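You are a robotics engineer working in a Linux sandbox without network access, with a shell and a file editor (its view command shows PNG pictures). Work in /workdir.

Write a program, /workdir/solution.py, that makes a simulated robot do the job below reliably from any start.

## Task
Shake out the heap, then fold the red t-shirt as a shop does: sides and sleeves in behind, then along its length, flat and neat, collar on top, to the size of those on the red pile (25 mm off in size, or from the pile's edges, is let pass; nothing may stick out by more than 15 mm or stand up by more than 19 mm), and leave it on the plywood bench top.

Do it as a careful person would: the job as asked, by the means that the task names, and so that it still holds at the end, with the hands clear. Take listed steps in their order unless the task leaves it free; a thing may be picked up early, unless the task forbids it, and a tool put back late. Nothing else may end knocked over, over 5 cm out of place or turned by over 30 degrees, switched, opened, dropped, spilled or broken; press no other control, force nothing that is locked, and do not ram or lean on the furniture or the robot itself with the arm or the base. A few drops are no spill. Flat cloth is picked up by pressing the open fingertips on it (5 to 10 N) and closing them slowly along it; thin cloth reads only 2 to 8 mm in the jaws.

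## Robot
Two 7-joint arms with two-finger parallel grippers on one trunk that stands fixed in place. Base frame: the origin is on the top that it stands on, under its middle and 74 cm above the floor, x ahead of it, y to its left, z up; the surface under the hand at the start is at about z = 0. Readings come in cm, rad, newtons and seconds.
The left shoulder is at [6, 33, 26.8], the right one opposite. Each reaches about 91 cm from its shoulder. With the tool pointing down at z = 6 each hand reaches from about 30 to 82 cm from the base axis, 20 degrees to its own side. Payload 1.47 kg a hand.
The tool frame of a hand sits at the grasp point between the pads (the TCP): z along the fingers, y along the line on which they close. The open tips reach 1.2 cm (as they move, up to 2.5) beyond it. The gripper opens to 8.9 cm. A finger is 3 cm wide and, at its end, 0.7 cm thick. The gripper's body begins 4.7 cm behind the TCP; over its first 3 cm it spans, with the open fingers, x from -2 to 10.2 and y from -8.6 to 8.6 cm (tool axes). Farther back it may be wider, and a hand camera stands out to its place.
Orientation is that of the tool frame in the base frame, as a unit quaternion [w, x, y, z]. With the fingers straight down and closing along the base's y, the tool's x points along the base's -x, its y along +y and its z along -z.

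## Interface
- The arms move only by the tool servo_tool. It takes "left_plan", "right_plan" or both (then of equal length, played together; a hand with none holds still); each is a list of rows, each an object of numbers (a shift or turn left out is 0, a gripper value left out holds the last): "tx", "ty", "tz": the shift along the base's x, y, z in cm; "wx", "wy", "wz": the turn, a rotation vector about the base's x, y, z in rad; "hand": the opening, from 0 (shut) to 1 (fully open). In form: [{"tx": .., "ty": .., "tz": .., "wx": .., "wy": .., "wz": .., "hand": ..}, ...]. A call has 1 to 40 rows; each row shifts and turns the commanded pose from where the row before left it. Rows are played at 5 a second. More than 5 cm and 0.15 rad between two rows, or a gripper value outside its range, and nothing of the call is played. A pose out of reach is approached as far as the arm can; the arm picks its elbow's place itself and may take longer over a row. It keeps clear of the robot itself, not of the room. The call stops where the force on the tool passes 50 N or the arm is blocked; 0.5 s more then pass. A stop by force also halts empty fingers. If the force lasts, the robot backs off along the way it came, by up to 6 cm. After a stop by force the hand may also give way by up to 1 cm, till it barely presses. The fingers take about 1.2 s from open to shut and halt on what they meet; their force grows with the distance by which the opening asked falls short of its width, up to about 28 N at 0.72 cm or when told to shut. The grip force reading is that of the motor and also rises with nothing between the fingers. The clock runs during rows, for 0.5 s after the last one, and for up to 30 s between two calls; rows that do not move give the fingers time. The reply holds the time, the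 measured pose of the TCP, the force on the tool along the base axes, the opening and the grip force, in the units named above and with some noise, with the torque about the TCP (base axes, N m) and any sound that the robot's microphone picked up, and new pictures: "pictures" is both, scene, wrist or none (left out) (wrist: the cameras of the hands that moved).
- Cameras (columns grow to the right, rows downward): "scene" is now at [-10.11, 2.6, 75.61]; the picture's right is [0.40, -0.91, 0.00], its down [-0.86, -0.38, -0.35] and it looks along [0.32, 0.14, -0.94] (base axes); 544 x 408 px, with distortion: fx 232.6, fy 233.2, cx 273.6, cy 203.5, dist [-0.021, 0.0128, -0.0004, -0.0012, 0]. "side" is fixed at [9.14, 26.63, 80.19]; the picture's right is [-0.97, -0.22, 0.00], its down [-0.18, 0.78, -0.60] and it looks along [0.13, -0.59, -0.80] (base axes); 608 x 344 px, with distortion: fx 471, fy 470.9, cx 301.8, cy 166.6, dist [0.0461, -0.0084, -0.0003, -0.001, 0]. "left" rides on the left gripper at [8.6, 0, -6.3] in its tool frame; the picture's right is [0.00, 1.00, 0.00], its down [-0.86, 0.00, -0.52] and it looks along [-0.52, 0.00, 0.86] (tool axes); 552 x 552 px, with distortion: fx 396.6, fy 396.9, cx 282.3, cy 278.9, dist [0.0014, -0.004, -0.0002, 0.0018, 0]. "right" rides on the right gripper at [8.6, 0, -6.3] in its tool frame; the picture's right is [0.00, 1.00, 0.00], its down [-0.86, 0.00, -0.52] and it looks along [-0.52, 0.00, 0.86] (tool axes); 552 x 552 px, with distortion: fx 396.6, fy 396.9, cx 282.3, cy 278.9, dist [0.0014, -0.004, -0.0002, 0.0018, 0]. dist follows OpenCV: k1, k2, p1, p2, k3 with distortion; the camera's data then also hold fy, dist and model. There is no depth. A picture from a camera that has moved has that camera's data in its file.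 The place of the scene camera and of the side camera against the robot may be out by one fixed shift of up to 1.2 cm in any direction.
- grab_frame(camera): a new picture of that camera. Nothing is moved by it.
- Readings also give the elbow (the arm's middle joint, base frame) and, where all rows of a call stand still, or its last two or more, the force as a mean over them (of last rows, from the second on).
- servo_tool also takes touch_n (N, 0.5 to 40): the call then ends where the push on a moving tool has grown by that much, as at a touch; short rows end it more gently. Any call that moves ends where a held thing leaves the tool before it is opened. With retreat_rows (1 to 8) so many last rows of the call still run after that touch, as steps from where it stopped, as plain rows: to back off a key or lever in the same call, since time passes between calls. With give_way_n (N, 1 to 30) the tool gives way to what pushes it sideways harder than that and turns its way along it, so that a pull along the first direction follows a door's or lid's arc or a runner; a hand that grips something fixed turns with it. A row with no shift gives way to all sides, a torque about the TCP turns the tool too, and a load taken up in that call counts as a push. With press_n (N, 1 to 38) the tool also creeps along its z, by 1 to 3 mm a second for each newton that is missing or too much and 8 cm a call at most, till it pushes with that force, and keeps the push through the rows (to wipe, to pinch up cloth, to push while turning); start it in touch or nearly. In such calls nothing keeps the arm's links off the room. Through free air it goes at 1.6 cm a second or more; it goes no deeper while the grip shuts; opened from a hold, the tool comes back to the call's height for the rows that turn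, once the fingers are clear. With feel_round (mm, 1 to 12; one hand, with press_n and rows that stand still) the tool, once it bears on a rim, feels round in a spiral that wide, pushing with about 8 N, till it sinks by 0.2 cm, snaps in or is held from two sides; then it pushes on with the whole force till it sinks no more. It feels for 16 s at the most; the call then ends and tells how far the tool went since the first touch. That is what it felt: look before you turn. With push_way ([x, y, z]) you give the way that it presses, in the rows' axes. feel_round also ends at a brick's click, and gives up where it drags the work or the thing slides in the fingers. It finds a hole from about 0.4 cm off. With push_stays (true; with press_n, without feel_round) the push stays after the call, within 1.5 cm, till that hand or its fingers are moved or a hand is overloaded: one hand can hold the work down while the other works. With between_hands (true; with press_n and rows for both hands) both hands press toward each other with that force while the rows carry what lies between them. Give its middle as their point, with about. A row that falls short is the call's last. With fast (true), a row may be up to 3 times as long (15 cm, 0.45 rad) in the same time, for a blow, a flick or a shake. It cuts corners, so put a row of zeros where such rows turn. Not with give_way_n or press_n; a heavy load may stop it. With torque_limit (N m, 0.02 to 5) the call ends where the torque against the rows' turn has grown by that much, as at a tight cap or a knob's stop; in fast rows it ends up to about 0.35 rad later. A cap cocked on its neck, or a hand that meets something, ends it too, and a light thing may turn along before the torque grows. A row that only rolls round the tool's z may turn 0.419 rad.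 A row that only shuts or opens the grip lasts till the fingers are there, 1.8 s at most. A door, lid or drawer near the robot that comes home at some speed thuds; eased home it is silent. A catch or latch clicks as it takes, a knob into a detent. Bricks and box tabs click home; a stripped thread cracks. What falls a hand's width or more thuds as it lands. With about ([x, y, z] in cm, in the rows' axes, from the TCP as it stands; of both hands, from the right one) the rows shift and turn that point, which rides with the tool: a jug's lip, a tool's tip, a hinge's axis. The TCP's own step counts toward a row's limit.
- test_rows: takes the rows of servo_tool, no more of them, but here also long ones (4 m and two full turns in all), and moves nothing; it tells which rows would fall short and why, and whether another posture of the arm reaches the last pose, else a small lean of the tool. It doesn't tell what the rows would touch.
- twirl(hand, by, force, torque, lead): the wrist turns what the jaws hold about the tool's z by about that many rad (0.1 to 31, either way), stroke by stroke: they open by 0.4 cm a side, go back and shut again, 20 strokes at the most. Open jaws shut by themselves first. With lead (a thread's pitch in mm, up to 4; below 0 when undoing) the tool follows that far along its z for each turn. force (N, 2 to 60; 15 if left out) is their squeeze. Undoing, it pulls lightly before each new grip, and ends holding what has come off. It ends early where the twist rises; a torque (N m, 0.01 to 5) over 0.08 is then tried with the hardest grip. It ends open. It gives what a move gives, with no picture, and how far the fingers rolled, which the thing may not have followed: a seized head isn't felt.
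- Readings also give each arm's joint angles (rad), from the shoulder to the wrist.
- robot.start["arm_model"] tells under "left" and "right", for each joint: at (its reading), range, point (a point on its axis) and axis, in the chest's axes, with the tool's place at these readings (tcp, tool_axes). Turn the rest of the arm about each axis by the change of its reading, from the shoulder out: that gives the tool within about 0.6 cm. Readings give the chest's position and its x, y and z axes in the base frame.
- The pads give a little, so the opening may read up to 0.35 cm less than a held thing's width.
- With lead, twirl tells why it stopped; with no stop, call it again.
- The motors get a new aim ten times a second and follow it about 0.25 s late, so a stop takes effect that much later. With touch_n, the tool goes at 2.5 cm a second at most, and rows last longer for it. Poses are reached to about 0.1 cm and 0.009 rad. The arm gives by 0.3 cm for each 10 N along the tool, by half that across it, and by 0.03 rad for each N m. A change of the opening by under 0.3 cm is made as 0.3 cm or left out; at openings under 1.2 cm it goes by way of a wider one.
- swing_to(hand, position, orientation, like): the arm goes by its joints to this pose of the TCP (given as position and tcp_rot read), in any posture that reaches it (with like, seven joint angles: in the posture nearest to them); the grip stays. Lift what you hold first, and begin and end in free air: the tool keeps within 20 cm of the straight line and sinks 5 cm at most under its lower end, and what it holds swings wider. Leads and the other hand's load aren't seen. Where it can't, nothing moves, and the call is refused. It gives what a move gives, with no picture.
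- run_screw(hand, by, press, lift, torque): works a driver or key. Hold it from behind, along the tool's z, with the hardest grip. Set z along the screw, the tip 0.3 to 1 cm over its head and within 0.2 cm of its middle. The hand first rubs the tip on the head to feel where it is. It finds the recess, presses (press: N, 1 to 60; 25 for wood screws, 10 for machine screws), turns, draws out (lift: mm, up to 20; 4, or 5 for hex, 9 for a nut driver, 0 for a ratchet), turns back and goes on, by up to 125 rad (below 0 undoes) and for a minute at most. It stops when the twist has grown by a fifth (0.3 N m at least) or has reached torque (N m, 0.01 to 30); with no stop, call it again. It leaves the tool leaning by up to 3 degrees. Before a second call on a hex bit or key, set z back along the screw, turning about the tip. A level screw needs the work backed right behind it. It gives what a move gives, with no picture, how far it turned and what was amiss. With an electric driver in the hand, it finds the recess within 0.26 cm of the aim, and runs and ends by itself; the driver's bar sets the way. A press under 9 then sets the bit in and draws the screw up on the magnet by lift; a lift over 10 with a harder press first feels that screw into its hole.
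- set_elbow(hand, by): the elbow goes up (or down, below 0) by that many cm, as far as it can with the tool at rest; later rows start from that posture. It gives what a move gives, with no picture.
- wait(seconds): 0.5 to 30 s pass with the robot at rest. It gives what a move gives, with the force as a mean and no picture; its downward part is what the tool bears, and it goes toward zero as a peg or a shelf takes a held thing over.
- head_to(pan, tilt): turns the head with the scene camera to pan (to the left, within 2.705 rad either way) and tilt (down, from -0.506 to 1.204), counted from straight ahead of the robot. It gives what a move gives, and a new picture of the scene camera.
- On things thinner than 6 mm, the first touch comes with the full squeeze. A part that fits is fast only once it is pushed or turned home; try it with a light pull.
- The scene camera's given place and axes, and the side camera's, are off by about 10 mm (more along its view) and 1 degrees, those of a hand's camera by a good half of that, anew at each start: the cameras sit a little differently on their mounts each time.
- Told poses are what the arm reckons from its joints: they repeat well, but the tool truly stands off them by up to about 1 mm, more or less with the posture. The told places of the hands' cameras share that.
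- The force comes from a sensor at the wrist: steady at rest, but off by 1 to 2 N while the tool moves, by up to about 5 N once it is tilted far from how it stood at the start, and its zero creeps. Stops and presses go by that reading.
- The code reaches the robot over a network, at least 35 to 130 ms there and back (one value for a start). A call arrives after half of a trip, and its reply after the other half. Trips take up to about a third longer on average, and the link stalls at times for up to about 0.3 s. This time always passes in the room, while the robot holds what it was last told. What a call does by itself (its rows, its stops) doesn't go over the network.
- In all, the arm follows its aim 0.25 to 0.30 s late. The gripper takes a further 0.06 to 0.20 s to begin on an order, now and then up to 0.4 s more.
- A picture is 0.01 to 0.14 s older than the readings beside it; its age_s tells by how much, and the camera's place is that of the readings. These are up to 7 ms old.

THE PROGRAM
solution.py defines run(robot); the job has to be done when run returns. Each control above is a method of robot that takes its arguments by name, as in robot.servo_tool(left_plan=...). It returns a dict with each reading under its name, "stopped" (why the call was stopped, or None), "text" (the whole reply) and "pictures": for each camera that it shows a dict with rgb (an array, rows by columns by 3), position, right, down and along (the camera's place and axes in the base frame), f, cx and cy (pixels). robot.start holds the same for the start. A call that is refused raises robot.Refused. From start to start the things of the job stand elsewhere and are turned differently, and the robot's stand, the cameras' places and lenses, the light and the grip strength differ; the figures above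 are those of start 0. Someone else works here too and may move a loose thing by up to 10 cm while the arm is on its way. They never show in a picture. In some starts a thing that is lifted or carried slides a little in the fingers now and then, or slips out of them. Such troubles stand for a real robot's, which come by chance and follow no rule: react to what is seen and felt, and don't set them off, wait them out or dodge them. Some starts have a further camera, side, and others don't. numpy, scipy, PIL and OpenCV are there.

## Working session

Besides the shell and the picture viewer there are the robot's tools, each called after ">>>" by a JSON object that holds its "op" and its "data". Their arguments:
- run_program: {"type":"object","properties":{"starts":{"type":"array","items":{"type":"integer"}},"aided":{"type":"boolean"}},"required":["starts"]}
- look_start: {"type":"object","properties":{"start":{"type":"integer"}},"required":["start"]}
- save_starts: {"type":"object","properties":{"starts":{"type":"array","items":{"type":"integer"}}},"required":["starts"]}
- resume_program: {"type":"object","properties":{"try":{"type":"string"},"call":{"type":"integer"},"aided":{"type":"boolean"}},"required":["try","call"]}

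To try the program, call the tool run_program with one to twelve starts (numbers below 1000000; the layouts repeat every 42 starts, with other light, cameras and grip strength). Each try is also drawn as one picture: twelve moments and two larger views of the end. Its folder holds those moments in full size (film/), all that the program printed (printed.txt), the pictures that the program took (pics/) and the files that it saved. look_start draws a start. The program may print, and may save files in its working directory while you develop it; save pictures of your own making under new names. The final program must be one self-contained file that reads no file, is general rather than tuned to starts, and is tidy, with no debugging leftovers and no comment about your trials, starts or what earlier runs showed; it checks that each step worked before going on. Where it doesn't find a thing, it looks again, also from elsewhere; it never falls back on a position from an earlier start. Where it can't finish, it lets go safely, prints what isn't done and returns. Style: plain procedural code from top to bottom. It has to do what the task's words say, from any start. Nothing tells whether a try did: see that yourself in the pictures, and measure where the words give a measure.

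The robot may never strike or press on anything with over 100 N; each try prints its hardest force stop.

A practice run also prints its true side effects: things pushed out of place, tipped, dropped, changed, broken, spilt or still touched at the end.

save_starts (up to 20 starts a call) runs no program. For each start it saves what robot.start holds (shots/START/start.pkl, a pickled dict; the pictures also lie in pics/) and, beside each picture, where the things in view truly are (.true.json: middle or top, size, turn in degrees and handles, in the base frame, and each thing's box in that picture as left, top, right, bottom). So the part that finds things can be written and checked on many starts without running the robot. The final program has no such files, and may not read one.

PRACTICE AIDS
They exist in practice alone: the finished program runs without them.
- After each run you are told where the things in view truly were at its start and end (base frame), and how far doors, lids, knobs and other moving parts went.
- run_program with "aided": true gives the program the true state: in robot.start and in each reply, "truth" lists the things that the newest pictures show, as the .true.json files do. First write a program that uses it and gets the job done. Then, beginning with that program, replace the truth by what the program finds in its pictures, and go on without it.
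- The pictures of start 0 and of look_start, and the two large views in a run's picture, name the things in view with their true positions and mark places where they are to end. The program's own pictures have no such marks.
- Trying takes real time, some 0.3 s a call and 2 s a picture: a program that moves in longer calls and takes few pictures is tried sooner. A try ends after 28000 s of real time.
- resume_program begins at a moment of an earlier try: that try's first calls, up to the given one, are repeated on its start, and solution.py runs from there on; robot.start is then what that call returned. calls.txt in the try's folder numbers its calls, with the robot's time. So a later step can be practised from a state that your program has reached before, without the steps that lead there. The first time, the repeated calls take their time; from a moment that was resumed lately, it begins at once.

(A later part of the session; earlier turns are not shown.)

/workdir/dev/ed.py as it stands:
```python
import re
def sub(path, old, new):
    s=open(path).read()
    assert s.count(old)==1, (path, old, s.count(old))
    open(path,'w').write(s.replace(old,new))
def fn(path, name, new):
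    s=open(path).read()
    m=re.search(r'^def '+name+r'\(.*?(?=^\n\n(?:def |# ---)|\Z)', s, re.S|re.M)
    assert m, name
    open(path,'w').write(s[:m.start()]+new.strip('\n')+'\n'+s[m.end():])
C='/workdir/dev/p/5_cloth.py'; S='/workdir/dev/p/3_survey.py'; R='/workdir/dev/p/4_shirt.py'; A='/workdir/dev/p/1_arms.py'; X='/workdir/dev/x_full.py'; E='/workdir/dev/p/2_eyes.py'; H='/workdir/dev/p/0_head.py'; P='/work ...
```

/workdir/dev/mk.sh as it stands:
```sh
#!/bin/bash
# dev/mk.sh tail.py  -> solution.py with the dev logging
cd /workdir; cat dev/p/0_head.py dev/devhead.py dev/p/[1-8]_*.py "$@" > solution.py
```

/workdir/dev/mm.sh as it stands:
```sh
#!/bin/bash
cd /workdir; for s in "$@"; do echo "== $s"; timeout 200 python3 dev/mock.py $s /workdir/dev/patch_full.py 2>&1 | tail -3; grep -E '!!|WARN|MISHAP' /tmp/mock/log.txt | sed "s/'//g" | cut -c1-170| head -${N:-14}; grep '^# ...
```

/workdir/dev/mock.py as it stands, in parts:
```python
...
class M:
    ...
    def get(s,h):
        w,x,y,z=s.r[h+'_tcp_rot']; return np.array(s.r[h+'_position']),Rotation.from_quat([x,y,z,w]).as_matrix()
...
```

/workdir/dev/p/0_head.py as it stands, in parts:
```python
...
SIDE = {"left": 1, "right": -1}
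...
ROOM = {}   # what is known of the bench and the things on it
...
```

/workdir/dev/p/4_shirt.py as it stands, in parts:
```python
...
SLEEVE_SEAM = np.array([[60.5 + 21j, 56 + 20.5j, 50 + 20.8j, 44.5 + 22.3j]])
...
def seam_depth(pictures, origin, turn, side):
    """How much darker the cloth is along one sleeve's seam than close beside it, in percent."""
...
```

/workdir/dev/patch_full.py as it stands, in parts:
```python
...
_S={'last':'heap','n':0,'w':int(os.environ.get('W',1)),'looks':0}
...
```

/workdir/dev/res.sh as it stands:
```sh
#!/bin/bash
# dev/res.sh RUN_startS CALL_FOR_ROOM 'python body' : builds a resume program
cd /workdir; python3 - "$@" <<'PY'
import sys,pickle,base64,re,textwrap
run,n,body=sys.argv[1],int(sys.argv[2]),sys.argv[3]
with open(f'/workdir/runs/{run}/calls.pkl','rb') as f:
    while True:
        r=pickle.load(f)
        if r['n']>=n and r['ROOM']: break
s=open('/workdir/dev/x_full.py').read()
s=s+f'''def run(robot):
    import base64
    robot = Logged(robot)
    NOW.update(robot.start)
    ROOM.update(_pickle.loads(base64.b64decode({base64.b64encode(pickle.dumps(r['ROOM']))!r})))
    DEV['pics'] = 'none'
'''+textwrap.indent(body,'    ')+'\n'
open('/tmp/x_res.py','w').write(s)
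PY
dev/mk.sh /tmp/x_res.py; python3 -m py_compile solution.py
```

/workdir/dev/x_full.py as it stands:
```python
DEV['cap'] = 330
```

```bash
cd /workdir; cat dev/patch_full.py; echo ------; cat dev/mock.py | head -150; echo -----; cat dev/spreads.py; echo ----; cat dev/rough.py; echo; cat dev/devhead.py
```

```text
exec(open('/workdir/dev/patch_survey.py').read())
_S={'last':'heap','n':0,'w':int(os.environ.get('W',1)),'looks':0}
def find_basket(robot,near):
    look_closely(robot,near,near[2]); return near,_b['axis']
_full=np.r_[CUT, CUT[-2:0:-1].conj()]
def _frames():
    f=sys._getframe(1); d={}
    while f: d.setdefault(f.f_code.co_name,f.f_locals); f=f.f_back
    return d
def _shape():
    F=_frames(); m,f=ROOM['middle'],ROOM['lay_end']
    if 'take_lowest' in F:
        c=F['take_lowest']; t=c['travel']; d=t/abs(t); n=c['start']+4*d
        return [n,n+25*d+12j*d,n+25*d-12j*d]
    if 'take_trailing' in F:
        c=F['spread']; s,y=c['side'],c['y']
        return [27+1j*(y+9*s),27+1j*(y-37*s),55+1j*(y-20*s),55+1j*(y+9*s)]
    if 'shake_out' in F:
        w=_S['w']; _S['w']=-w if F['shake_out']['cut'] is None else w
        if F['shake_out']['cut'] is not None: w=-np.sign(F['shake_out']['cut']['turn'].imag)
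        t=np.exp(1j*w*np.radians(139)); y=F['shake_out']['y']
        P=(_full-(25-6.4j*w))*t+f+1j*y
        return np.clip(P.real,12,f)+1j*P.imag
    for k in('spread','turn_over'):
        if k in F:
            w=SIDE[ROOM['collar']]
            P=f-14.2+1j*m+(_full-34.3)*1j*w
            return np.clip(P.real,22.5,f)+1j*P.imag
    if 'fold_sides' in F:
        w=SIDE[ROOM['collar']]; f=F['fold_sides']['far'].real
        P=f-14.2+1j*m+(_full-34.3)*1j*w
        return np.clip(P.real,f-28.5,f)+1j*P.imag
    if 'fold_length' in F:
        c=F['fold_length']; return c['start']-(c['travel']-18)*c['along']+1j*np.array([-18-14j,-18+14j,18+14j,18-14j])
    h=flat(np.array(ROBOT.th['red t-shirt']['centre'])); return h+12*np.exp(1j*np.arange(0,6.2,.7))
def merged(pictures,quality,points):
    P=(np.array(_shape())-flat(points[0,0]))*4
    m=np.zeros(points.shape[:2],np.uint8); cv2.fillPoly(m,[np.round(np.c_[P.imag,P.real]).astype(np.int32)],1)
    return m.astype(float)
def seam_depth(pictures,origin,turn,side,seams):
    if seams is SLEEVE_SEAM: return 8.0
    _S['looks']+=1
    return 4.0*(_S['looks']>1)
def true_front_up(): return None
def log_grip(h): pass
_st=M.servo_tool
def _servo(s,**k):
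    if k.get('touch_n')==3.0:
        F=_frames(); L=75 if 'shake_out' in F else 35.6 if F['draw_taut']['height']>70 else 62
        n=max(1,int(L-np.linalg.norm(tips('left')-tips('right'))))
        for h in HANDS: k[h+'_plan']=k[h+'_plan'][:n]
    if k.get('touch_n')==7.0:
        for h in HANDS:
            if h+'_plan' in k: k[h+'_plan']=k[h+'_plan'][:5]
    r=_st(s,**k)
    r['pictures']={h:{'rgb':None,'position':tips(h)} for h in HANDS if h+'_plan' in k} if k.get('pictures') in('wrist','both') else {}
    r.pop('truth',None)
    return r
M.servo_tool=_servo
for h in HANDS: ROBOT.r[h+'_grasp_force']=0
_lc=look_closely
def look_closely(*a,**k):
    r=_lc(*a,**k)
    for h in HANDS: ROBOT.r[h+'_grasp_force']=NOW[h+'_grasp_force']=0
    return r
_lr=look_round
def look_round(*a):
    r=_lr(*a)
    for h in HANDS: ROBOT.r[h+'_grasp_force']=NOW[h+'_grasp_force']=0
    return r
if os.environ.get('ROWS'):
    _put=M.put
    def _pp(s,h,p,R,q=None):
        e,pts=_put(s,h,p,R,q)
        _S[h]=_S.get(h,0)+1
        if DEV['n'] in eval(os.environ['ROWS']) and _S[h]%2==0 and h[0] in os.environ.get('H','lr'):
            log('   row',h[0],np.round(p),'fing',np.round(R[:,2],1),'cam',np.round(R[:,0],1),'q',np.round(s.r[h+'_joint angles'],1),'model',np.round(posture(h,np.array(p),R)[2],1),round(float(posture(h,np.array(p),R)[1])),round(e,1))
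        return e,pts
    M.put=_pp
------
"""joint-level mock: python3 dev/mock.py START [patch.py]  (catches exceptions, reports near hits)"""
import pickle, os, copy, sys, json, glob
src=open(os.environ.get('SOL','/workdir/solution.py')).read(); os.makedirs('/tmp/mock',exist_ok=True); os.chdir('/tmp/mock')
if os.path.exists('log.txt'): os.remove('log.txt')
exec(src)
PULL=float(os.environ.get('PULL',0.0))
def _rodr(axis, a):
    x, y, z = axis
    K = np.array([[0, -z, y], [z, 0, -x], [-y, x, 0]])
    return np.eye(3) + np.sin(a) * K + (1 - np.cos(a)) * K @ K
def _fk(m, q):
    R, t = np.eye(3), np.array([0, 0, 26.8]); pts, axes = [], []
    for k in range(7):
        p, a = np.array(m['point'][k]), np.array(m['axis'][k]); a = a / np.linalg.norm(a)
        pts.append(R @ p + t); axes.append(R @ a)
        Q = _rodr(a, q[k] - m['at'][k]); t = t + R @ (p - Q @ p); R = R @ Q
    return R @ np.array(m['tcp']) + t, R @ np.array(m['tool_axes']).T, np.array(pts), np.array(axes)
def _ik(m,q,p,R,n=4,pull=0):
    lim=np.array(m['range'])
    for it in range(n):
        pp,RR,pts,axes=_fk(m,q)
        e=np.r_[p-pp,30*Rotation.from_matrix(R@RR.T).as_rotvec()]
        J=np.r_[np.cross(axes,pp-pts).T,30*axes.T]
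        dq=J.T@np.linalg.solve(J@J.T+1*np.eye(6),e)
        if pull and it==0:
            nv=np.linalg.svd(J)[2][-1]; dq=dq-pull*nv*(nv@((q-lim.mean(1))/(lim[:,1]-lim[:,0])**2*37))
        q=np.clip(q+dq*min(1,0.3/(np.abs(dq).max()+1e-9)),lim[:,0]+.02,lim[:,1]-.02)
    pp,RR,pts,axes=_fk(m,q)
    return q,np.linalg.norm(np.r_[p-pp,30*Rotation.from_matrix(R@RR.T).as_rotvec()]),pts
class M:
    class Refused(Exception): pass
    def __init__(s,i):
        s.start=pickle.load(open(f'/workdir/shots/{i}/start.pkl','rb'))
        th={}
        for f in glob.glob(f'/workdir/shots/{i}/pics/*.true.json'):
            for t in json.load(open(f))['things']: th[t['name']]=t
        b=th['plywood bench top']['top']; s.bench=b
        if not any(k.startswith('folded') for k in th):
            th['folded']={'name':'folded','centre':[20,b[1]-40,3.7] if b[0]>25 else [36,b[1]+34,3.7],'yaw':90,'size':[28.6,37.2,2]}
        s.start['truth']=list(th.values()); s.th=th
        s.r=copy.deepcopy(s.start); s.m=s.start['arm_model']; s.B=b[0]<25
    def out(s): return s.r
    def put(s,h,p,R,q=None):
        x,y,z,w=Rotation.from_matrix(R).as_quat()
        s.r[h+'_position']=np.round(p,2).tolist(); s.r[h+'_tcp_rot']=[w,x,y,z]
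        q,e,pts=_ik(s.m[h],np.array(s.r[h+'_joint angles'] if q is None else q),np.array(p),R,4,PULL)
        s.r[h+'_joint angles']=q.tolist(); s.r[h+'_elbow']=pts[3].tolist()
        return e,pts
    def get(s,h):
        w,x,y,z=s.r[h+'_tcp_rot']; return np.array(s.r[h+'_position']),Rotation.from_quat([x,y,z,w]).as_matrix()
    def swing_to(s,hand,position,orientation,like=None):
        w,x,y,z=orientation; s.put(hand,position,Rotation.from_quat([x,y,z,w]).as_matrix(),like); s.r['clock']+=3.5; return s.out()
    def set_elbow(s,hand,by):
        p,R=s.get(hand); m=s.m[hand]; q=np.array(s.r[hand+'_joint angles']); z0=_fk(m,q)[2][3][2]
        for it in range(100):
            pp,RR,pts,axes=_fk(m,q); nv=np.linalg.svd(np.r_[np.cross(axes,pp-pts).T,30*axes.T])[2][-1]
            c=[_ik(m,q+d*nv,p,R) for d in (-.05,.05)]; b=max(c,key=lambda c:c[2][3][2])
            if b[2][3][2]<pts[3][2]+0.02 or pts[3][2]>z0+by: break
            q=b[0]
        s.put(hand,p,R,q); s.r['clock']+=1.5; return s.out()
    def head_to(s,**k): s.r['clock']+=1.3; return s.out()
    def wait(s,**k): return s.out()
    def grab_frame(s,camera): return s.out()
    def servo_tool(s,left_plan=None,right_plan=None,fast=False,**k):
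        plans={h:pl for h,pl in (('left',left_plan),('right',right_plan)) if pl}
        n=len(left_plan or right_plan); assert 1<=n<=40
        assert not (fast and 'press_n' in k)
        bad={}
        def warn(key,v,i):
            if v>0 and v>bad.get(key,(0,0))[0]: bad[key]=(round(float(v),1),i)
        for i in range(n):
            balls={}
            for h in HANDS:
                p,R=s.get(h)
                if h in plans:
                    row=plans[h][i]
                    d=np.array([row.get(a,0) for a in('tx','ty','tz')]);w=np.array([row.get(a,0) for a in('wx','wy','wz')])
                    assert np.linalg.norm(d)<=(15 if fast else 5) and np.linalg.norm(w)<=(.45 if fast else .15),(d,w)
                    s.put(h,p+d/2,Rotation.from_rotvec(w/2).as_matrix()@R)
                    p,R=p+d,Rotation.from_rotvec(w).as_matrix()@R
                    e,pts=s.put(h,p,R); warn(h+' short',e-1,i)
                    if 'hand' in row:
                        assert 0<=row['hand']<=1
                        s.r[h+'_grip_width']=max(row['hand']*8.88,0.4); s.r[h+'_grasp_force']=25 if row['hand']<0.04 else 0
                else: pts=_fk(s.m[h],np.array(s.r[h+'_joint angles']))[2]
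                sh,el,wr=np.array([6,33*SIDE[h],26.8]),pts[3],pts[5]
                B=np.r_[[sh+t*(el-sh) for t in (.3,.65,1)],[el+t*(wr-el) for t in (.35,.7,1)],p+HAND_BALLS@R.T]
                balls[h]=B; rad=BALL_RADII[-len(B):]
                if s.B: warn(h+' backwall',-10.5-el[0],i); warn(h+' sidewall',(B[:,1]+rad+1).max()-(s.bench[1]+69),i)
                else: warn(h+' farwall',(B[:,0]+rad).max()-(s.bench[0]+39),i); warn(h+' sidewall',(s.bench[1]-69)-(B[:,1]-rad-1).min(),i)
                warn(h+' table',(rad-B[:,2]).max(),i); warn(h+' j7',abs(s.r[h+'_joint angles'][6])-2.9,i)
            warn('arms',-(np.linalg.norm(balls['left'][:,None]-balls['right'],axis=-1)-rad[:,None]-rad).min(),i)
        s.r['clock']=round(s.r['clock']+0.2*n+0.6,1)
        if bad: log('  !!',bad,'of',n)
        return s.out()
if __name__=='__main__':
    ROBOT=M(int(sys.argv[1]))
    if len(sys.argv)>2: exec(open(sys.argv[2]).read())
    run(ROBOT)
-----
"""python3 dev/spreads.py '017_start0:68 ...'"""
import sys
_args=sys.argv[1].split(); sys.argv=sys.argv[:1]; __name__='x'
exec(open('/workdir/dev/tops.py').read())
DEV['var']=dict(BASE)
ims=[]
for a in _args:
    d,ns=a.split(':'); calls=open_run(d)
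    for n in map(int,ns.split(',')):
        while not calls[n]['pictures']: n-=1
        r=calls[n]; at_call(calls,n); ps=[p for c,p in r['pictures'].items() if c in HANDS]
        sh=shirt_in(ps); yr=(46,-46) if ROOM['middle']>-8 else (ROOM['middle']+46,ROOM['middle']-46); xr=(8,74); st=0.16
        im=top(r,xr,yr,st); px=lambda z:(int((yr[0]-z.imag)/st),int((xr[1]-z.real)/st))
        print(d,n,end=' ')
        try:
            cut=read_spread(sh)
            for z in cut['origin']+cut['turn']*OUTLINE: cv2.circle(im,px(z),1,(255,255,0),-1)
            for k in('shoulder','hem'): cv2.circle(im,px(cut[k]),8,(0,255,0),1)
            DEV['truth']={'red t-shirt':r['T']} if r['T'] else {}
            print('     rib',round(neck_rib(ps,cut['origin'],cut['turn'],cut['side']),1),true_front_up(),'top',r['T'] and r['T']['top_z'])
        except Mishap as m: print('    ',m)
        ims.append(label(im,f'{d} #{n}'))
sheet(ims,3)
----
import sys
_args=sys.argv[1].split(); sys.argv=sys.argv[:1]; __name__='x'
exec(open('/workdir/dev/tops.py').read())
log=lambda *a:None
def creases(shirt, f):
    points=solid(f['middle']+f['along']*flat(grid(np.arange(2.0-f['length']/2,f['length']/2-12,0.25),np.arange(2.0-f['width']/2,f['width']/2-2.0,0.25),0)),1.0)
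    L=[]
    for p in shirt['pictures']:
        v=sample(p,log_colours(p)[...,0],points); ok=np.isfinite(v).astype(np.float32); v=np.nan_to_num(v)
        a,b=(cv2.GaussianBlur(v,(0,0),s)/(cv2.GaussianBlur(ok,(0,0),s)+1e-6) for s in(1.5,7))
        L.append(np.where(ok>0,100*abs(a-b),np.nan))
    return np.array(L)
ims=[]
for a in _args:
    d,ns=a.split(':'); calls=open_run(d)
    for n in map(int,ns.split(',')):
        while not calls[n]['pictures']: n-=1
        r=calls[n]; at_call(calls,n); ps=[p for c,p in r['pictures'].items() if c in HANDS]
        sh=shirt_in(ps); T=r['T']; print(d,n,'area',len(sh['places'])//16,'seen',round(sh['seen'],2),'top',T and T['top_z'],T and T['lies_open'],end=' ')
        if 'fold_' in r['tag'].replace('fold_shirt','') or 'draw_under' in r['tag'] or d[:3]=='024':
            f=measure(sh,1j*SIDE[ROOM['collar']]); L=creases(sh,f); M=np.nanmax(L,0)
            o=f['middle']+f['along']*(f['length']/2-68.2)
            w=1.0*(OUTLINE.real>65.5); o2,t2,fits=settle(sh,w,o,f['along'])
            print(np.round([f['length'],f['width'],f['beyond']],1),'crease',np.nanpercentile(M,[50,90,98,99.5]).round(1),'collar',fits[w>0].mean().round(2),np.round((o2+t2*66.4-f['middle'])/f['along'],1),'rib',[round(float(neck_rib(ps,o2,t2,s)),1) for s in(1,-1)],end='')
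            ims.append(label(np.dstack([np.clip(np.nan_to_num(M.T)*25,0,255).astype(np.uint8)]*3),f'{d} {n}'))
        print()
sheet(ims,5,scale=1.5)

import time as _time, sys as _sys, pickle as _pickle
np.set_printoptions(suppress=True, precision=1, linewidth=200)
DEV = {'n': 0, 'last': {}, 'truth': {}}
def log(*a):
    with open('log.txt', 'a') as f:
        print(*a, file=f)
def truth(name='red t-shirt'):
    for k, v in DEV['truth'].items():
        if k.startswith(name): return v
def _note(r, tag, args=None):
    t = _time.time()
    log(f"#{DEV['n']} [{t-DEV.setdefault('t0',t):5.0f} cpu {_time.process_time():.1f}] {r.get('clock')} {tag} {r.get('stopped') or ''} {'WARN ' + str(DEV['warn']) if DEV.get('warn') else ''} {'SOUND '+str([l for l in r['text'].splitlines() if 'sound' in l or 'heard' in l]) if ('sound' in r['text'] or 'heard' in r['text']) else ''}")
    with open('calls.pkl', 'ab') as f:
        _pickle.dump(dict({k: v for k, v in r.items() if k != 'pictures'}, n=DEV['n'], tag=tag, args=args, pictures={c: {k: v for k, v in p.items() if k != 'rgb'} for c, p in (r.get('pictures') or {}).items()},
                          ROOM=dict(ROOM) if r.get('pictures') else None), f)
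    if args and 'carry' in tag and 'left_plan' in args and 'right_plan' in args: log('      yawed', [round(np.degrees(sum(w['wz'] for w in args[h + '_plan']))) for h in HANDS], 'fingers', [np.round(Rotation.from_quat(np.roll(r[h+'_tcp_rot'], -1)).as_matrix()[:2, 2], 1).tolist() for h in HANDS], 'jaws', [round(np.degrees(np.arctan(np.divide(*Rotation.from_quat(np.roll(r[h+'_tcp_rot'], -1)).as_matrix()[1::-1, 1] + 1e-6)))) for h in HANDS])
    DEV['n'] += 1; DEV['warn'] = {}
    for h in HANDS:
        if h + '_position' not in r: continue
        v = np.r_[r[h + '_joint angles'], r[h + '_grip_width']]
        if h not in DEV['last'] or np.abs(v - DEV['last'][h]).max() > 0.01:
            log(f"    {h[0]} {r[h+'_position']} F {r.get(h+'_mean force', r[h+'_wrist_force'])} w {r[h+'_grip_width']}/{r[h+'_grasp_force']} q {[round(v,1) for v in r[h+'_joint angles']]} el {[round(v) for v in r[h+'_elbow']]} off {np.linalg.norm(posture(h, np.array(r[h+'_position']), Rotation.from_quat(np.roll(r[h+'_tcp_rot'], -1)).as_matrix())[0][2] - r[h+'_elbow']):.0f} tilt {angle(Rotation.from_quat(np.roll(r[h+'_tcp_rot'], -1)).as_matrix()[:,2], -UP):.0f}")
        DEV['last'][h] = v
    if r.get('pictures'):
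        for th in r.get('truth', []):
            DEV['truth'][th['name']] = th
            if th['name'] == 'red t-shirt': log('    T', th['own_corners'], 'neck', th['neck'], 'open', th['lies_open'], 'top', th['top_z'], 'box', th.get('corners') if th['lies_open'] < 0.62 and th['top_z'] < 9 else '', {k: v for k, v in th.items() if k not in ('name', 'own_corners', 'neck', 'lies_open', 'top_z', 'box', 'corners', 'centre')} or '')
            if th['name'].startswith('washing') and th['centre'] != DEV.get('basket'):
                DEV['basket'] = th['centre']; log('    B', th['centre'], th['yaw'], 'tilt', th['tilt'])
class Logged:
    def __init__(s, robot):
        s._r = robot; s.start = robot.start; s.Refused = robot.Refused
        _note(robot.start, 'start')
    def __getattr__(s, name):
        f = getattr(s._r, name)
        def call(**k):
            fr = _sys._getframe(1); names = []
            while fr and fr.f_code.co_name != 'run' and len(names) < 5:
                names.append(fr.f_code.co_name); fr = fr.f_back
            n = len(k.get('left_plan') or k.get('right_plan') or [])
            try: r = f(**k)
            except s.Refused as e:
                log('REFUSED', name, names, e); raise
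            _note(r, f"{name if name != 'servo_tool' else str(n)+'rows'} {'<'.join(x for x in names if x not in ('move', 'call'))}", k)
            return r
        return call
def log_plan(hand, depth, short, balls, clash, way):
    v = {'walls': (depth.max(), 0.5), 'short': (short.max(), 2.5), 'clash': (clash, 2)}
    for name, (low, high) in ROOM['boxes'].items():
        d = over(BALL_RADII - np.linalg.norm(over(low - balls) + over(balls - high), axis=-1))[..., 3:].max(0)
        v[f'{name}/{d.argmax()+3}'] = d.max(), 1.0
    W = DEV.setdefault('warn', {})
    for k, (x, lim) in v.items():
        if x > lim: W[hand[0] + ' ' + k] = max(round(float(x), 1), W.get(hand[0] + ' ' + k, 0))
    if way[1]: W[hand[0] + ' long'] = 1
def log_grip(hand):
    if not truth(): return
    d = np.linalg.norm(np.array(truth()['own_corners']) - tips(hand), axis=1)
    log('  grip', hand, ['H0', 'H1', 'S1', 'S0'][d.argmin()], round(d.min(), 1))
def true_front_up():
    if not truth(): return None
    c = np.array(truth()['own_corners'])
    return np.cross(c[1] - c[0], np.array(truth()['neck']) - c[:2].mean(0))[2] > 0
```

```bash
cd /workdir; export OPENBLAS_NUM_THREADS=1; python3 - <<'E'
exec(open('dev/ed.py').read())
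sub(P,"""    if 'shake_out' in F:
        w=_S['w']; _S['w']=-w if F['shake_out']['cut'] is None else w
        if F['shake_out']['cut'] is not None: w=-np.sign(F['shake_out']['cut']['turn'].imag)
        t=np.exp(1j*w*np.radians(139)); y=F['shake_out']['y']""","""    if 'shake' in F:
        w=_S['w']; _S['w']=-w if F['shake_out']['cut'] is None else w
        if F['shake_out']['cut'] is not None: w=-np.sign(F['shake_out']['cut']['turn'].imag)
        t=np.exp(1j*w*np.radians(139)); y=F['shake']['y']""")
sub(P,"""    if 'fold_sides' in F:
        w=SIDE[ROOM['collar']]; f=F['fold_sides']['far'].real""","""    if 'lay_strip' in F:
        w=SIDE[ROOM['collar']]; f=F['lay_strip']['far'].real""")
sub(P,"""        c=F['fold_length']; return c['start']-(c['travel']-18)*c['along']+1j*np.array([-18-14j,-18+14j,18+14j,18-14j])
""","""        c=F['fold_length']; _S['pack']=c['fold']-(c['travel']-18.5)*c['along']+1j*np.array([-18.5-14j,-18.5+14j,18.5+14j,18.5-14j]); return _S['pack']
    if 'pat_flat' in F: return _S['pack']
""")
sub(P,"""def seam_depth(pictures,origin,turn,side,seams):
    if seams is SLEEVE_SEAM: return 8.0
    _S['looks']+=1
    return 4.0*(_S['looks']>1)""","""def seam_depth(*a): return 8.0
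def neck_rib(*a):
    _S['looks']+=1
    return 4.0*(_S['looks']>1)
def creases(*a): return 5.0
_faults=faults
def faults(f,*a): return _faults(dict(f,collar=1.0,beyond=0,width=a[1]),*a)""")
sub(P,"k.get('touch_n')==3.0","k.get('touch_n')==2.5")
sub(P,"L=75 if 'shake_out' in F else 35.6 if F['draw_taut']['height']>70 else 62","L=75 if 'shake_out' in F else 62")
E
dev/mk.sh dev/x_full.py; W=1 N=12 dev/mm.sh 1 19 6
```

```text
== 1
The t-shirt is folded.
#67 [   10 cpu 9.9] 182.6 40rows pat_flat<fold_shirt  WARN {l clash: 2.2, r clash: 2.2} 
#82 [   10 cpu 10.7] 214.2 3rows tidy_up   
== 19
The t-shirt is folded.
#68 [   10 cpu 9.8] 182.1 40rows pat_flat<fold_shirt  WARN {l clash: 3.7, r clash: 3.7} 
#80 [   10 cpu 10.5] 208.9 20rows carry_basket<move_basket<tidy_up  WARN {l short: 9.7} 
#86 [   10 cpu 10.8] 218.0 2rows tidy_up   
== 6
The t-shirt is folded.
  !! {right j7: (0.1, 12)} of 13
  !! {right j7: (0.1, 5)} of 6
#68 [    9 cpu 9.2] 170.0 13rows look_down<find_shirt<fold_length  WARN {l basket/12: 1.9, r basket/12: 1.1} 
  !! {arms: (0.1, 4)} of 14
#70 [    9 cpu 9.7] 182.0 14rows look_down<find_shirt<pat_flat  WARN {l clash: 2.8, r clash: 2.8} 
#84 [   10 cpu 10.3] 206.7 5rows tidy_up   
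```

```bash
cd /workdir; export OPENBLAS_NUM_THREADS=1; cp solution.py /tmp/sol_mock.py; ls shots | sort -n | tr '\n' ' '; (SOL=/tmp/sol_mock.py W=-1 N=12 nice dev/mm.sh $(seq 0 41) > /tmp/mock_all.txt 2>&1 &) ; dev/res.sh 017_start2 54 "fold = read_spread(find_shirt(robot, 39+0j), 63+27j)
ROOM['size'] = ROOM['pile']['length'] + 1.8, ROOM['pile']['width'] + 0.5
fold['ready'] = True
folded = pat_flat(robot, fold_length(robot, fold_sides(robot, fold)))
log('FAULTS', faults(folded, *ROOM['size'], (2.2, 1.6)))"; tail -12 solution.py | cut -c1-150; grep -n "^#5[2-6]" runs/017_start2/log.txt; head -12 runs/021_start2/log.txt | cut -c1-200
```

```text
0 1 2 3 4 5 6 7 8 9 10 11 12 13 14 15 16 17 18 19 20 21 22 23 24 25 26 27 28 29 30 31 32 33 34 35 36 37 38 39 40 41 DEV['cap'] = 330
def run(robot):
    import base64
    robot = Logged(robot)
    NOW.update(robot.start)
    ROOM.update(_pickle.loads(base64.b64decode(b'gASVYA4AAAAAAAB9lCiMBGFybXOUfZQojARsZWZ0lH2UKIwCYXSUXZQoRz/mhkRSP2f1Rz/ULGaQV9F4Rz+7vsqrilzmRz/5HPVur
    DEV['pics'] = 'none'
    fold = read_spread(find_shirt(robot, 39+0j), 63+27j)
    ROOM['size'] = ROOM['pile']['length'] + 1.8, ROOM['pile']['width'] + 0.5
    fold['ready'] = True
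    folded = pat_flat(robot, fold_length(robot, fold_sides(robot, fold)))
    log('FAULTS', faults(folded, *ROOM['size'], (2.2, 1.6)))
183:#52 [ 2352 cpu 8.7] 161.7 13rows carry<spread<fold_shirt   
188:#53 [ 2421 cpu 8.8] 166.2 12rows look_down<find_shirt<spread   
193:#54 [ 2425 cpu 8.9] 168.2 6rows look_at<neck_seam<fold_shirt   
197:#55 [ 2450 cpu 8.9] 172.1 12rows pinch<lift_by_fold<fold_sides   
200:#56 [ 2532 cpu 9.0] 175.6 4rows pinch<lift_by_fold<fold_sides   
#0 [    0 cpu 0.3] 168.2 start   
    l [43.62, 22.09, 21.2] F [0.2, -0.4, 0.4] w 3.48/0.1 q [0.3, -0.5, 0.0, 2.6, -0.1, 0.6, 0.4] el [-2, 35, 55] off 1 tilt 20
    r [29.69, -16.04, 57.99] F [0.3, 0.1, 0.5] w 3.43/0.0 q [0.2, -0.6, 0.3, 1.6, 0.0, 1.8, 0.5] el [-6, -33, 54] off 9 tilt 20
    T [[32.4, -39.0, 0.9], [54.5, -31.3, 1.7], [46.6, 21.4, 1.4], [23.1, 11.6, 0.1]] neck [51.6, 27.1, 0.2] open 0.69 top 4.9 box  
#1 [    9 cpu 0.3] 172.1 12rows pinch<lift_by_fold<fold_sides   
    l [38.45, 24.22, 3.32] F [-0.3, 0.1, -0.1] w 4.49/0.0 q [0.5, 0.0, -0.1, 2.7, -0.4, 0.6, -0.9] el [12, 31, 56] off 0 tilt 13
    r [41.17, -35.79, 3.4] F [0.1, -0.1, -0.3] w 4.56/0.0 q [-0.2, 0.1, 0.0, 2.6, 0.4, 0.5, 1.0] el [13, -34, 56] off 0 tilt 13
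#2 [   31 cpu 0.3] 175.4 4rows pinch<lift_by_fold<fold_sides   
    l [38.63, 24.13, 2.95] F [-0.34, -0.12, 6.26] w 0.48/17.5 q [0.5, 0.1, -0.1, 2.7, -0.4, 0.5, -0.9] el [12, 31, 56] off 0 tilt 13
    r [41.39, -35.79, 2.95] F [0.94, 0.24, 5.82] w 0.41/28.0 q [-0.2, 0.1, 0.0, 2.6, 0.5, 0.5, 1.0] el [14, -34, 56] off 0 tilt 13
#3 [   70 cpu 0.7] 180.4 20rows carry<fold_sides   
      yawed [8, 2] fingers [[-0.0, -0.8], [0.2, -0.6]] jaws [0, -9]
```

>>> {"op": "resume_program", "data": {"try": "017_start2", "call": 54, "aided": true}}

```text
start 2: the program ran to its end; ended at 235 s after 16 calls; force stops 0; side effects: shirt basket was pushed out of place; picture: runs/025_start2/film.png
truly, at the start (base frame, cm): plywood bench top top [34.0, -27.0, 0.0], turned -90.0 degrees; red t-shirt middle [19.4, -11.6, 4.6], its own corners (two of the hem, then the upper outer ends) [[29.2, -15.9, 0.2], [26.0, -14.0, 0.2], [29.0, -7.7, 3.0], [28.9, -9.0, 0.4]], the middle of its top edge [13.5, -9.5, 7.9], 12% lying open; washing basket middle [33.4, 15.3, 4.3], turned 176.0 degrees; folded red t-shirt middle [16.5, -68.6, 3.7], turned -83.0 degrees; folded red t-shirt middle [18.0, -67.3, 1.7], turned -86.0 degrees; shirt board middle [17.2, -68.1, 0.4], turned -84.0 degrees
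truly, at the end (base frame, cm): plywood bench top top [34.0, -27.0, 0.0], turned -90.0 degrees; red t-shirt middle [40.9, -23.2, 1.3], its own corners (two of the hem, then the upper outer ends) [[35.5, -29.2, 0.2], [45.8, -28.5, 0.1], [38.0, -15.3, 0.1], [44.0, -14.1, 1.0]], the middle of its top edge [39.4, -3.6, 0.2], 31% lying open
```

```bash
cd /workdir; export OPENBLAS_NUM_THREADS=1; cat runs/025_start2/log.txt | cut -c1-260; cat runs/025_start2/printed.txt; COLS=3 STEP=0.12 python3 dev/tops.py 025 '2:@look_down'
```

```text
#0 [    0 cpu 0.3] 168.2 start   
    l [43.62, 22.09, 21.2] F [0.2, -0.4, 0.4] w 3.48/0.1 q [0.3, -0.5, 0.0, 2.6, -0.1, 0.6, 0.4] el [-2, 35, 55] off 1 tilt 20
    r [29.69, -16.04, 57.99] F [0.3, 0.1, 0.5] w 3.43/0.0 q [0.2, -0.6, 0.3, 1.6, 0.0, 1.8, 0.5] el [-6, -33, 54] off 9 tilt 20
    T [[32.4, -39.0, 0.9], [54.5, -31.3, 1.7], [46.6, 21.4, 1.4], [23.1, 11.6, 0.1]] neck [51.6, 27.1, 0.2] open 0.69 top 4.9 box  
#1 [    4 cpu 0.3] 171.7 10rows look_down<find_shirt   
    l [31.49, 15.97, 59.1] F [0.9, -0.4, 0.3] w 3.48/0.0 q [0.3, -0.5, 0.2, 1.5, -0.1, 1.8, 0.5] el [-3, 35, 55] off 5 tilt 20
    r [31.44, -16.02, 59.18] F [0.3, -0.3, 0.1] w 3.43/0.0 q [0.2, -0.5, 0.3, 1.5, -0.0, 1.8, 0.5] el [-4, -33, 55] off 7 tilt 20
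    T [[32.4, -39.0, 0.9], [54.5, -31.3, 1.7], [46.6, 21.4, 1.4], [23.1, 11.6, 0.1]] neck [51.6, 27.1, 0.2] open 0.69 top 4.9 box  
  spread (48.2-40j) 86.3 fits 0.99 off 6.0 area 2422 hem [31.9-39.j  42.5-36.3j  3.3 +5.9j] length 60.1 rib 2.2 True
#2 [    9 cpu 0.5] 174.8 10rows pinch<lift_by_fold<lay_strip   
    l [37.48, 24.34, 3.35] F [-0.3, -0.1, 0.5] w 4.49/0.0 q [0.6, 0.0, -0.2, 2.7, -0.4, 0.6, -0.9] el [11, 31, 56] off 0 tilt 13
    r [42.47, -35.48, 3.36] F [-0.2, -0.2, 0.0] w 4.56/0.0 q [-0.2, 0.1, 0.1, 2.6, 0.4, 0.5, 1.0] el [14, -34, 56] off 0 tilt 13
#3 [   38 cpu 0.5] 179.9 6rows pinch<lift_by_fold<lay_strip   
    l [37.57, 24.3, 2.93] F [-0.06, -0.06, 5.87] w 0.41/19.9 q [0.6, 0.0, -0.2, 2.7, -0.4, 0.5, -0.9] el [12, 31, 56] off 0 tilt 13
    r [42.67, -35.48, 2.95] F [0.14, 0.35, 5.96] w 0.41/22.8 q [-0.2, 0.1, 0.1, 2.6, 0.4, 0.5, 1.0] el [14, -34, 55] off 0 tilt 13
#4 [   73 cpu 1.0] 184.9 20rows carry<lay_strip<fold_sides   
      yawed [8, 2] fingers [[-0.0, -0.8], [0.2, -0.6]] jaws [0, -9]
    l [34.9, 31.43, 61.19] F [2.1, -1.8, -1.2] w 0.41/19.6 q [0.7, -0.5, -0.8, 1.4, 0.6, 2.0, -1.3] el [1, 43, 54] off 12 tilt 51
    r [34.38, -30.88, 61.61] F [-0.3, 2.5, 0.5] w 0.36/22.2 q [-0.3, -0.4, 0.6, 1.3, -0.5, 2.1, 1.8] el [0, -28, 56] off 8 tilt 39
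#5 [   80 cpu 1.0] 186.3 set_elbow carry<lay_strip<fold_sides   
    l [34.93, 31.31, 61.15] F [2.4, -1.5, -1.0] w 0.41/19.6 q [0.2, -0.3, -0.6, 1.4, 0.8, 2.2, -1.5] el [2, 37, 56] off 5 tilt 51
#6 [  100 cpu 1.0] 189.8 10rows carry<lay_strip<fold_sides   
      yawed [0, 9] fingers [[0.0, -0.0], [0.0, -0.0]] jaws [0, 0]
    l [56.91, 29.67, 31.75] F [-0.1, -1.1, -0.4] w 0.41/19.6 q [0.2, 0.1, -0.2, 1.7, 0.0, 1.4, -1.5] el [14, 32, 55] off 0 tilt 0
    r [56.98, -32.53, 29.54] F [0.1, 0.7, -0.5] w 0.36/22.1 q [-0.3, 0.1, 0.3, 1.7, -0.0, 1.3, 1.6] el [14, -34, 55] off 1 tilt 0
#7 [  120 cpu 1.1] 192.9 12rows carry<lay_strip<fold_sides   
      yawed [0, 0] fingers [[-0.3, -0.0], [-0.2, 0.0]] jaws [0, 0]
    l [28.24, 29.43, 4.07] F [-0.1, 0.2, 0.9] w 0.41/19.1 q [0.3, -0.2, -0.1, 2.8, 0.0, 0.8, -1.5] el [7, 34, 57] off 1 tilt 20
    r [29.92, -32.55, 4.1] F [-0.4, 0.1, 0.2] w 0.36/22.5 q [-0.2, -0.2, 0.3, 2.9, 0.1, 0.7, 1.5] el [5, -31, 56] off 2 tilt 13
#8 [  131 cpu 1.1] 196.8 12rows look_down<find_shirt<lay_strip   
    l [35.54, 14.68, 59.06] F [0.9, -0.1, -0.1] w 3.48/0.0 q [-0.0, -0.4, 0.4, 1.4, 0.1, 1.8, 0.4] el [-1, 30, 55] off 7 tilt 20
    r [35.71, -17.51, 59.05] F [0.2, 0.2, 0.0] w 3.43/0.2 q [0.2, -0.4, 0.3, 1.4, -0.1, 1.8, 0.4] el [-1, -33, 56] off 4 tilt 20
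    T [[36.3, -34.7, 0.2], [47.5, -32.6, 0.2], [36.8, 19.4, 0.1], [42.8, 20.9, 0.9]] neck [38.9, 31.8, 0.2] open 0.55 top 2.8 box [[25.0, 29.4, 0.6], [27.7, -35.4, 0.5], [54.9, -33.6, 0.2], [54.1, 31.3, 0.2]] 
  measured {'middle': (40.9-0.7j), 'along': (-0.02+1j), 'length': 67.7, 'width': 28.4, 'beyond': 1.4, 'collar': 0.99, 'rib': 2.700000047683716, 'creases': 8.100000381469727} taper 1.6 neck (32.1+1.2j) spreads [[-1.3, -0.7, 1.2, 1.7], [-0.7, -0.2, 0.3, 0.5], [-
  length fold left (41-3.9j) 33.3 6.7
#9 [  140 cpu 1.3] 200.6 11rows pinch<fold_length   
    l [29.03, -4.24, 3.05] F [0.2, 0.9, 2.7] w 3.48/0.5 q [0.2, 0.4, 0.8, 2.3, -0.5, 0.6, 1.4] el [19, 26, 53] off 8 tilt 0
    r [52.09, -3.62, 3.48] F [-0.1, 0.1, -0.2] w 3.43/0.1 q [0.3, 0.7, 0.2, 1.7, -0.0, 1.0, 0.5] el [26, -24, 47] off 3 tilt 13
#10 [  194 cpu 1.4] 208.2 6rows pinch<fold_length   
    l [29.02, -4.37, 2.92] F [0.08, -0.08, 6.5] w 0.31/21.0 q [0.2, 0.4, 0.8, 2.3, -0.5, 0.6, 1.4] el [19, 26, 53] off 8 tilt 0
    r [52.2, -3.46, 3.12] F [-1.13, -0.28, 6.36] w 0.24/19.7 q [0.4, 0.7, 0.2, 1.7, -0.0, 1.0, 0.5] el [26, -24, 47] off 3 tilt 13
#11 [  218 cpu 1.5] 211.0 10rows carry<fold_length   
      yawed [0, 0] fingers [[0.2, -0.3], [-0.0, -0.0]] jaws [89, -90]
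    l [28.9, -36.84, 4.47] F [1.2, 0.1, 1.0] w 0.29/21.0 q [0.9, 1.0, 0.5, 1.3, -0.8, 0.7, 1.7] el [21, 10, 38] off 7 tilt 20
    r [52.74, -36.83, 4.32] F [-0.4, 0.1, -0.1] w 0.24/20.2 q [-0.1, 0.3, 0.0, 2.2, -0.0, 0.6, -0.1] el [20, -34, 53] off 0 tilt 0
#12 [  232 cpu 1.6] 215.4 17rows look_down<find_shirt<fold_length   
    l [33.2, 5.06, 59.01] F [1.1, 0.2, -0.2] w 3.48/0.2 q [-0.2, -0.3, 0.8, 1.2, 0.0, 1.8, 0.6] el [2, 28, 56] off 6 tilt 20
    r [34.04, -37.69, 59.16] F [0.7, -0.1, -0.5] w 3.53/0.0 q [-0.0, -0.5, -0.2, 1.5, 0.1, 1.9, -0.7] el [-4, -34, 55] off 5 tilt 20
    T [[35.4, -29.1, 0.2], [45.8, -28.5, 0.1], [37.9, -15.0, 0.1], [44.0, -14.0, 1.0]] neck [39.4, -3.3, 0.2] open 0.3 top 4.9 box [[25.7, -5.7, 1.3], [26.9, -37.5, 1.5], [55.3, -37.4, 2.0], [55.3, -3.7, 0.5]] 
  measured {'middle': (41.1-20.8j), 'along': (-0.02+1j), 'length': 37.1, 'width': 30.1, 'beyond': 1.2, 'collar': 0.99, 'rib': 2.9000000953674316, 'creases': 9.100000381469727} taper 1.9 neck (16.9+0.8j) spreads [[-1.4, -0.9, 1.1, 1.7], [-1.0, -0.7, 1.0, 1.2], 
#13 [  275 cpu 1.9] 224.4 40rows pat_flat  WARN {'l short': 2.7, 'l clash': 3.1, 'r clash': 3.1} 
    l [28.23, -22.15, 3.7] F [0.1, 1.3, 10.7] w 2.04/1.1 q [0.5, 0.9, 1.0, 1.6, -0.9, 1.0, 1.7] el [27, 18, 42] off 15 tilt 1
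    r [53.41, -21.28, 3.72] F [-2.1, -0.2, 8.6] w 2.04/0.1 q [0.1, 0.5, 0.1, 1.9, 0.0, 0.9, 0.2] el [24, -30, 50] off 1 tilt 13
#14 [  295 cpu 1.9] 228.9 15rows pat_flat   
    l [28.1, -11.72, 8.59] F [0.1, -0.3, 0.1] w 1.99/0.2 q [0.1, 0.6, 1.2, 2.1, -0.7, 0.9, 1.6] el [25, 27, 49] off 15 tilt 0
    r [53.78, -11.13, 8.62] F [0.1, 0.1, 0.2] w 2.04/0.1 q [0.3, 0.4, 0.1, 2.0, -0.1, 0.8, 0.5] el [21, -28, 52] off 1 tilt 0
#15 [  297 cpu 1.9] 230.2 set_elbow look_down<find_shirt<pat_flat   
    l [28.07, -11.72, 8.59] F [0.0, 0.1, 0.3] w 1.99/0.0 q [0.4, 0.4, 0.7, 2.1, -0.3, 0.8, 1.4] el [18, 24, 53] off 6 tilt 0
#16 [  301 cpu 2.0] 234.8 13rows look_down<find_shirt<pat_flat   
    l [33.58, 4.97, 59.15] F [1.2, 0.1, 0.2] w 3.48/0.0 q [0.2, -0.2, 0.6, 1.2, -0.2, 1.9, 0.8] el [4, 30, 56] off 3 tilt 20
    r [33.67, -36.81, 59.08] F [0.3, -0.3, 0.3] w 3.53/0.2 q [0.1, -0.6, -0.1, 1.6, -0.1, 1.8, -0.0] el [-6, -35, 54] off 4 tilt 20
    T [[35.5, -29.2, 0.2], [45.8, -28.5, 0.1], [38.0, -15.3, 0.1], [44.0, -14.1, 1.0]] neck [39.4, -3.6, 0.2] open 0.31 top 4.3 box [[25.2, -6.4, 1.1], [27.2, -37.8, 1.8], [56.3, -36.2, 0.2], [55.4, -3.9, 0.6]] 
  measured {'middle': (40.9-21.1j), 'along': (-0.03+1j), 'length': 37.0, 'width': 30.2, 'beyond': 1.0, 'collar': 0.99, 'rib': 2.9000000953674316, 'creases': 9.800000190734863} taper 3.2 neck (16.7+0.7j) spreads [[-1.7, -1.0, 1.3, 1.9], [-1.5, -0.9, 0.7, 1.0], 
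FAULTS 
```

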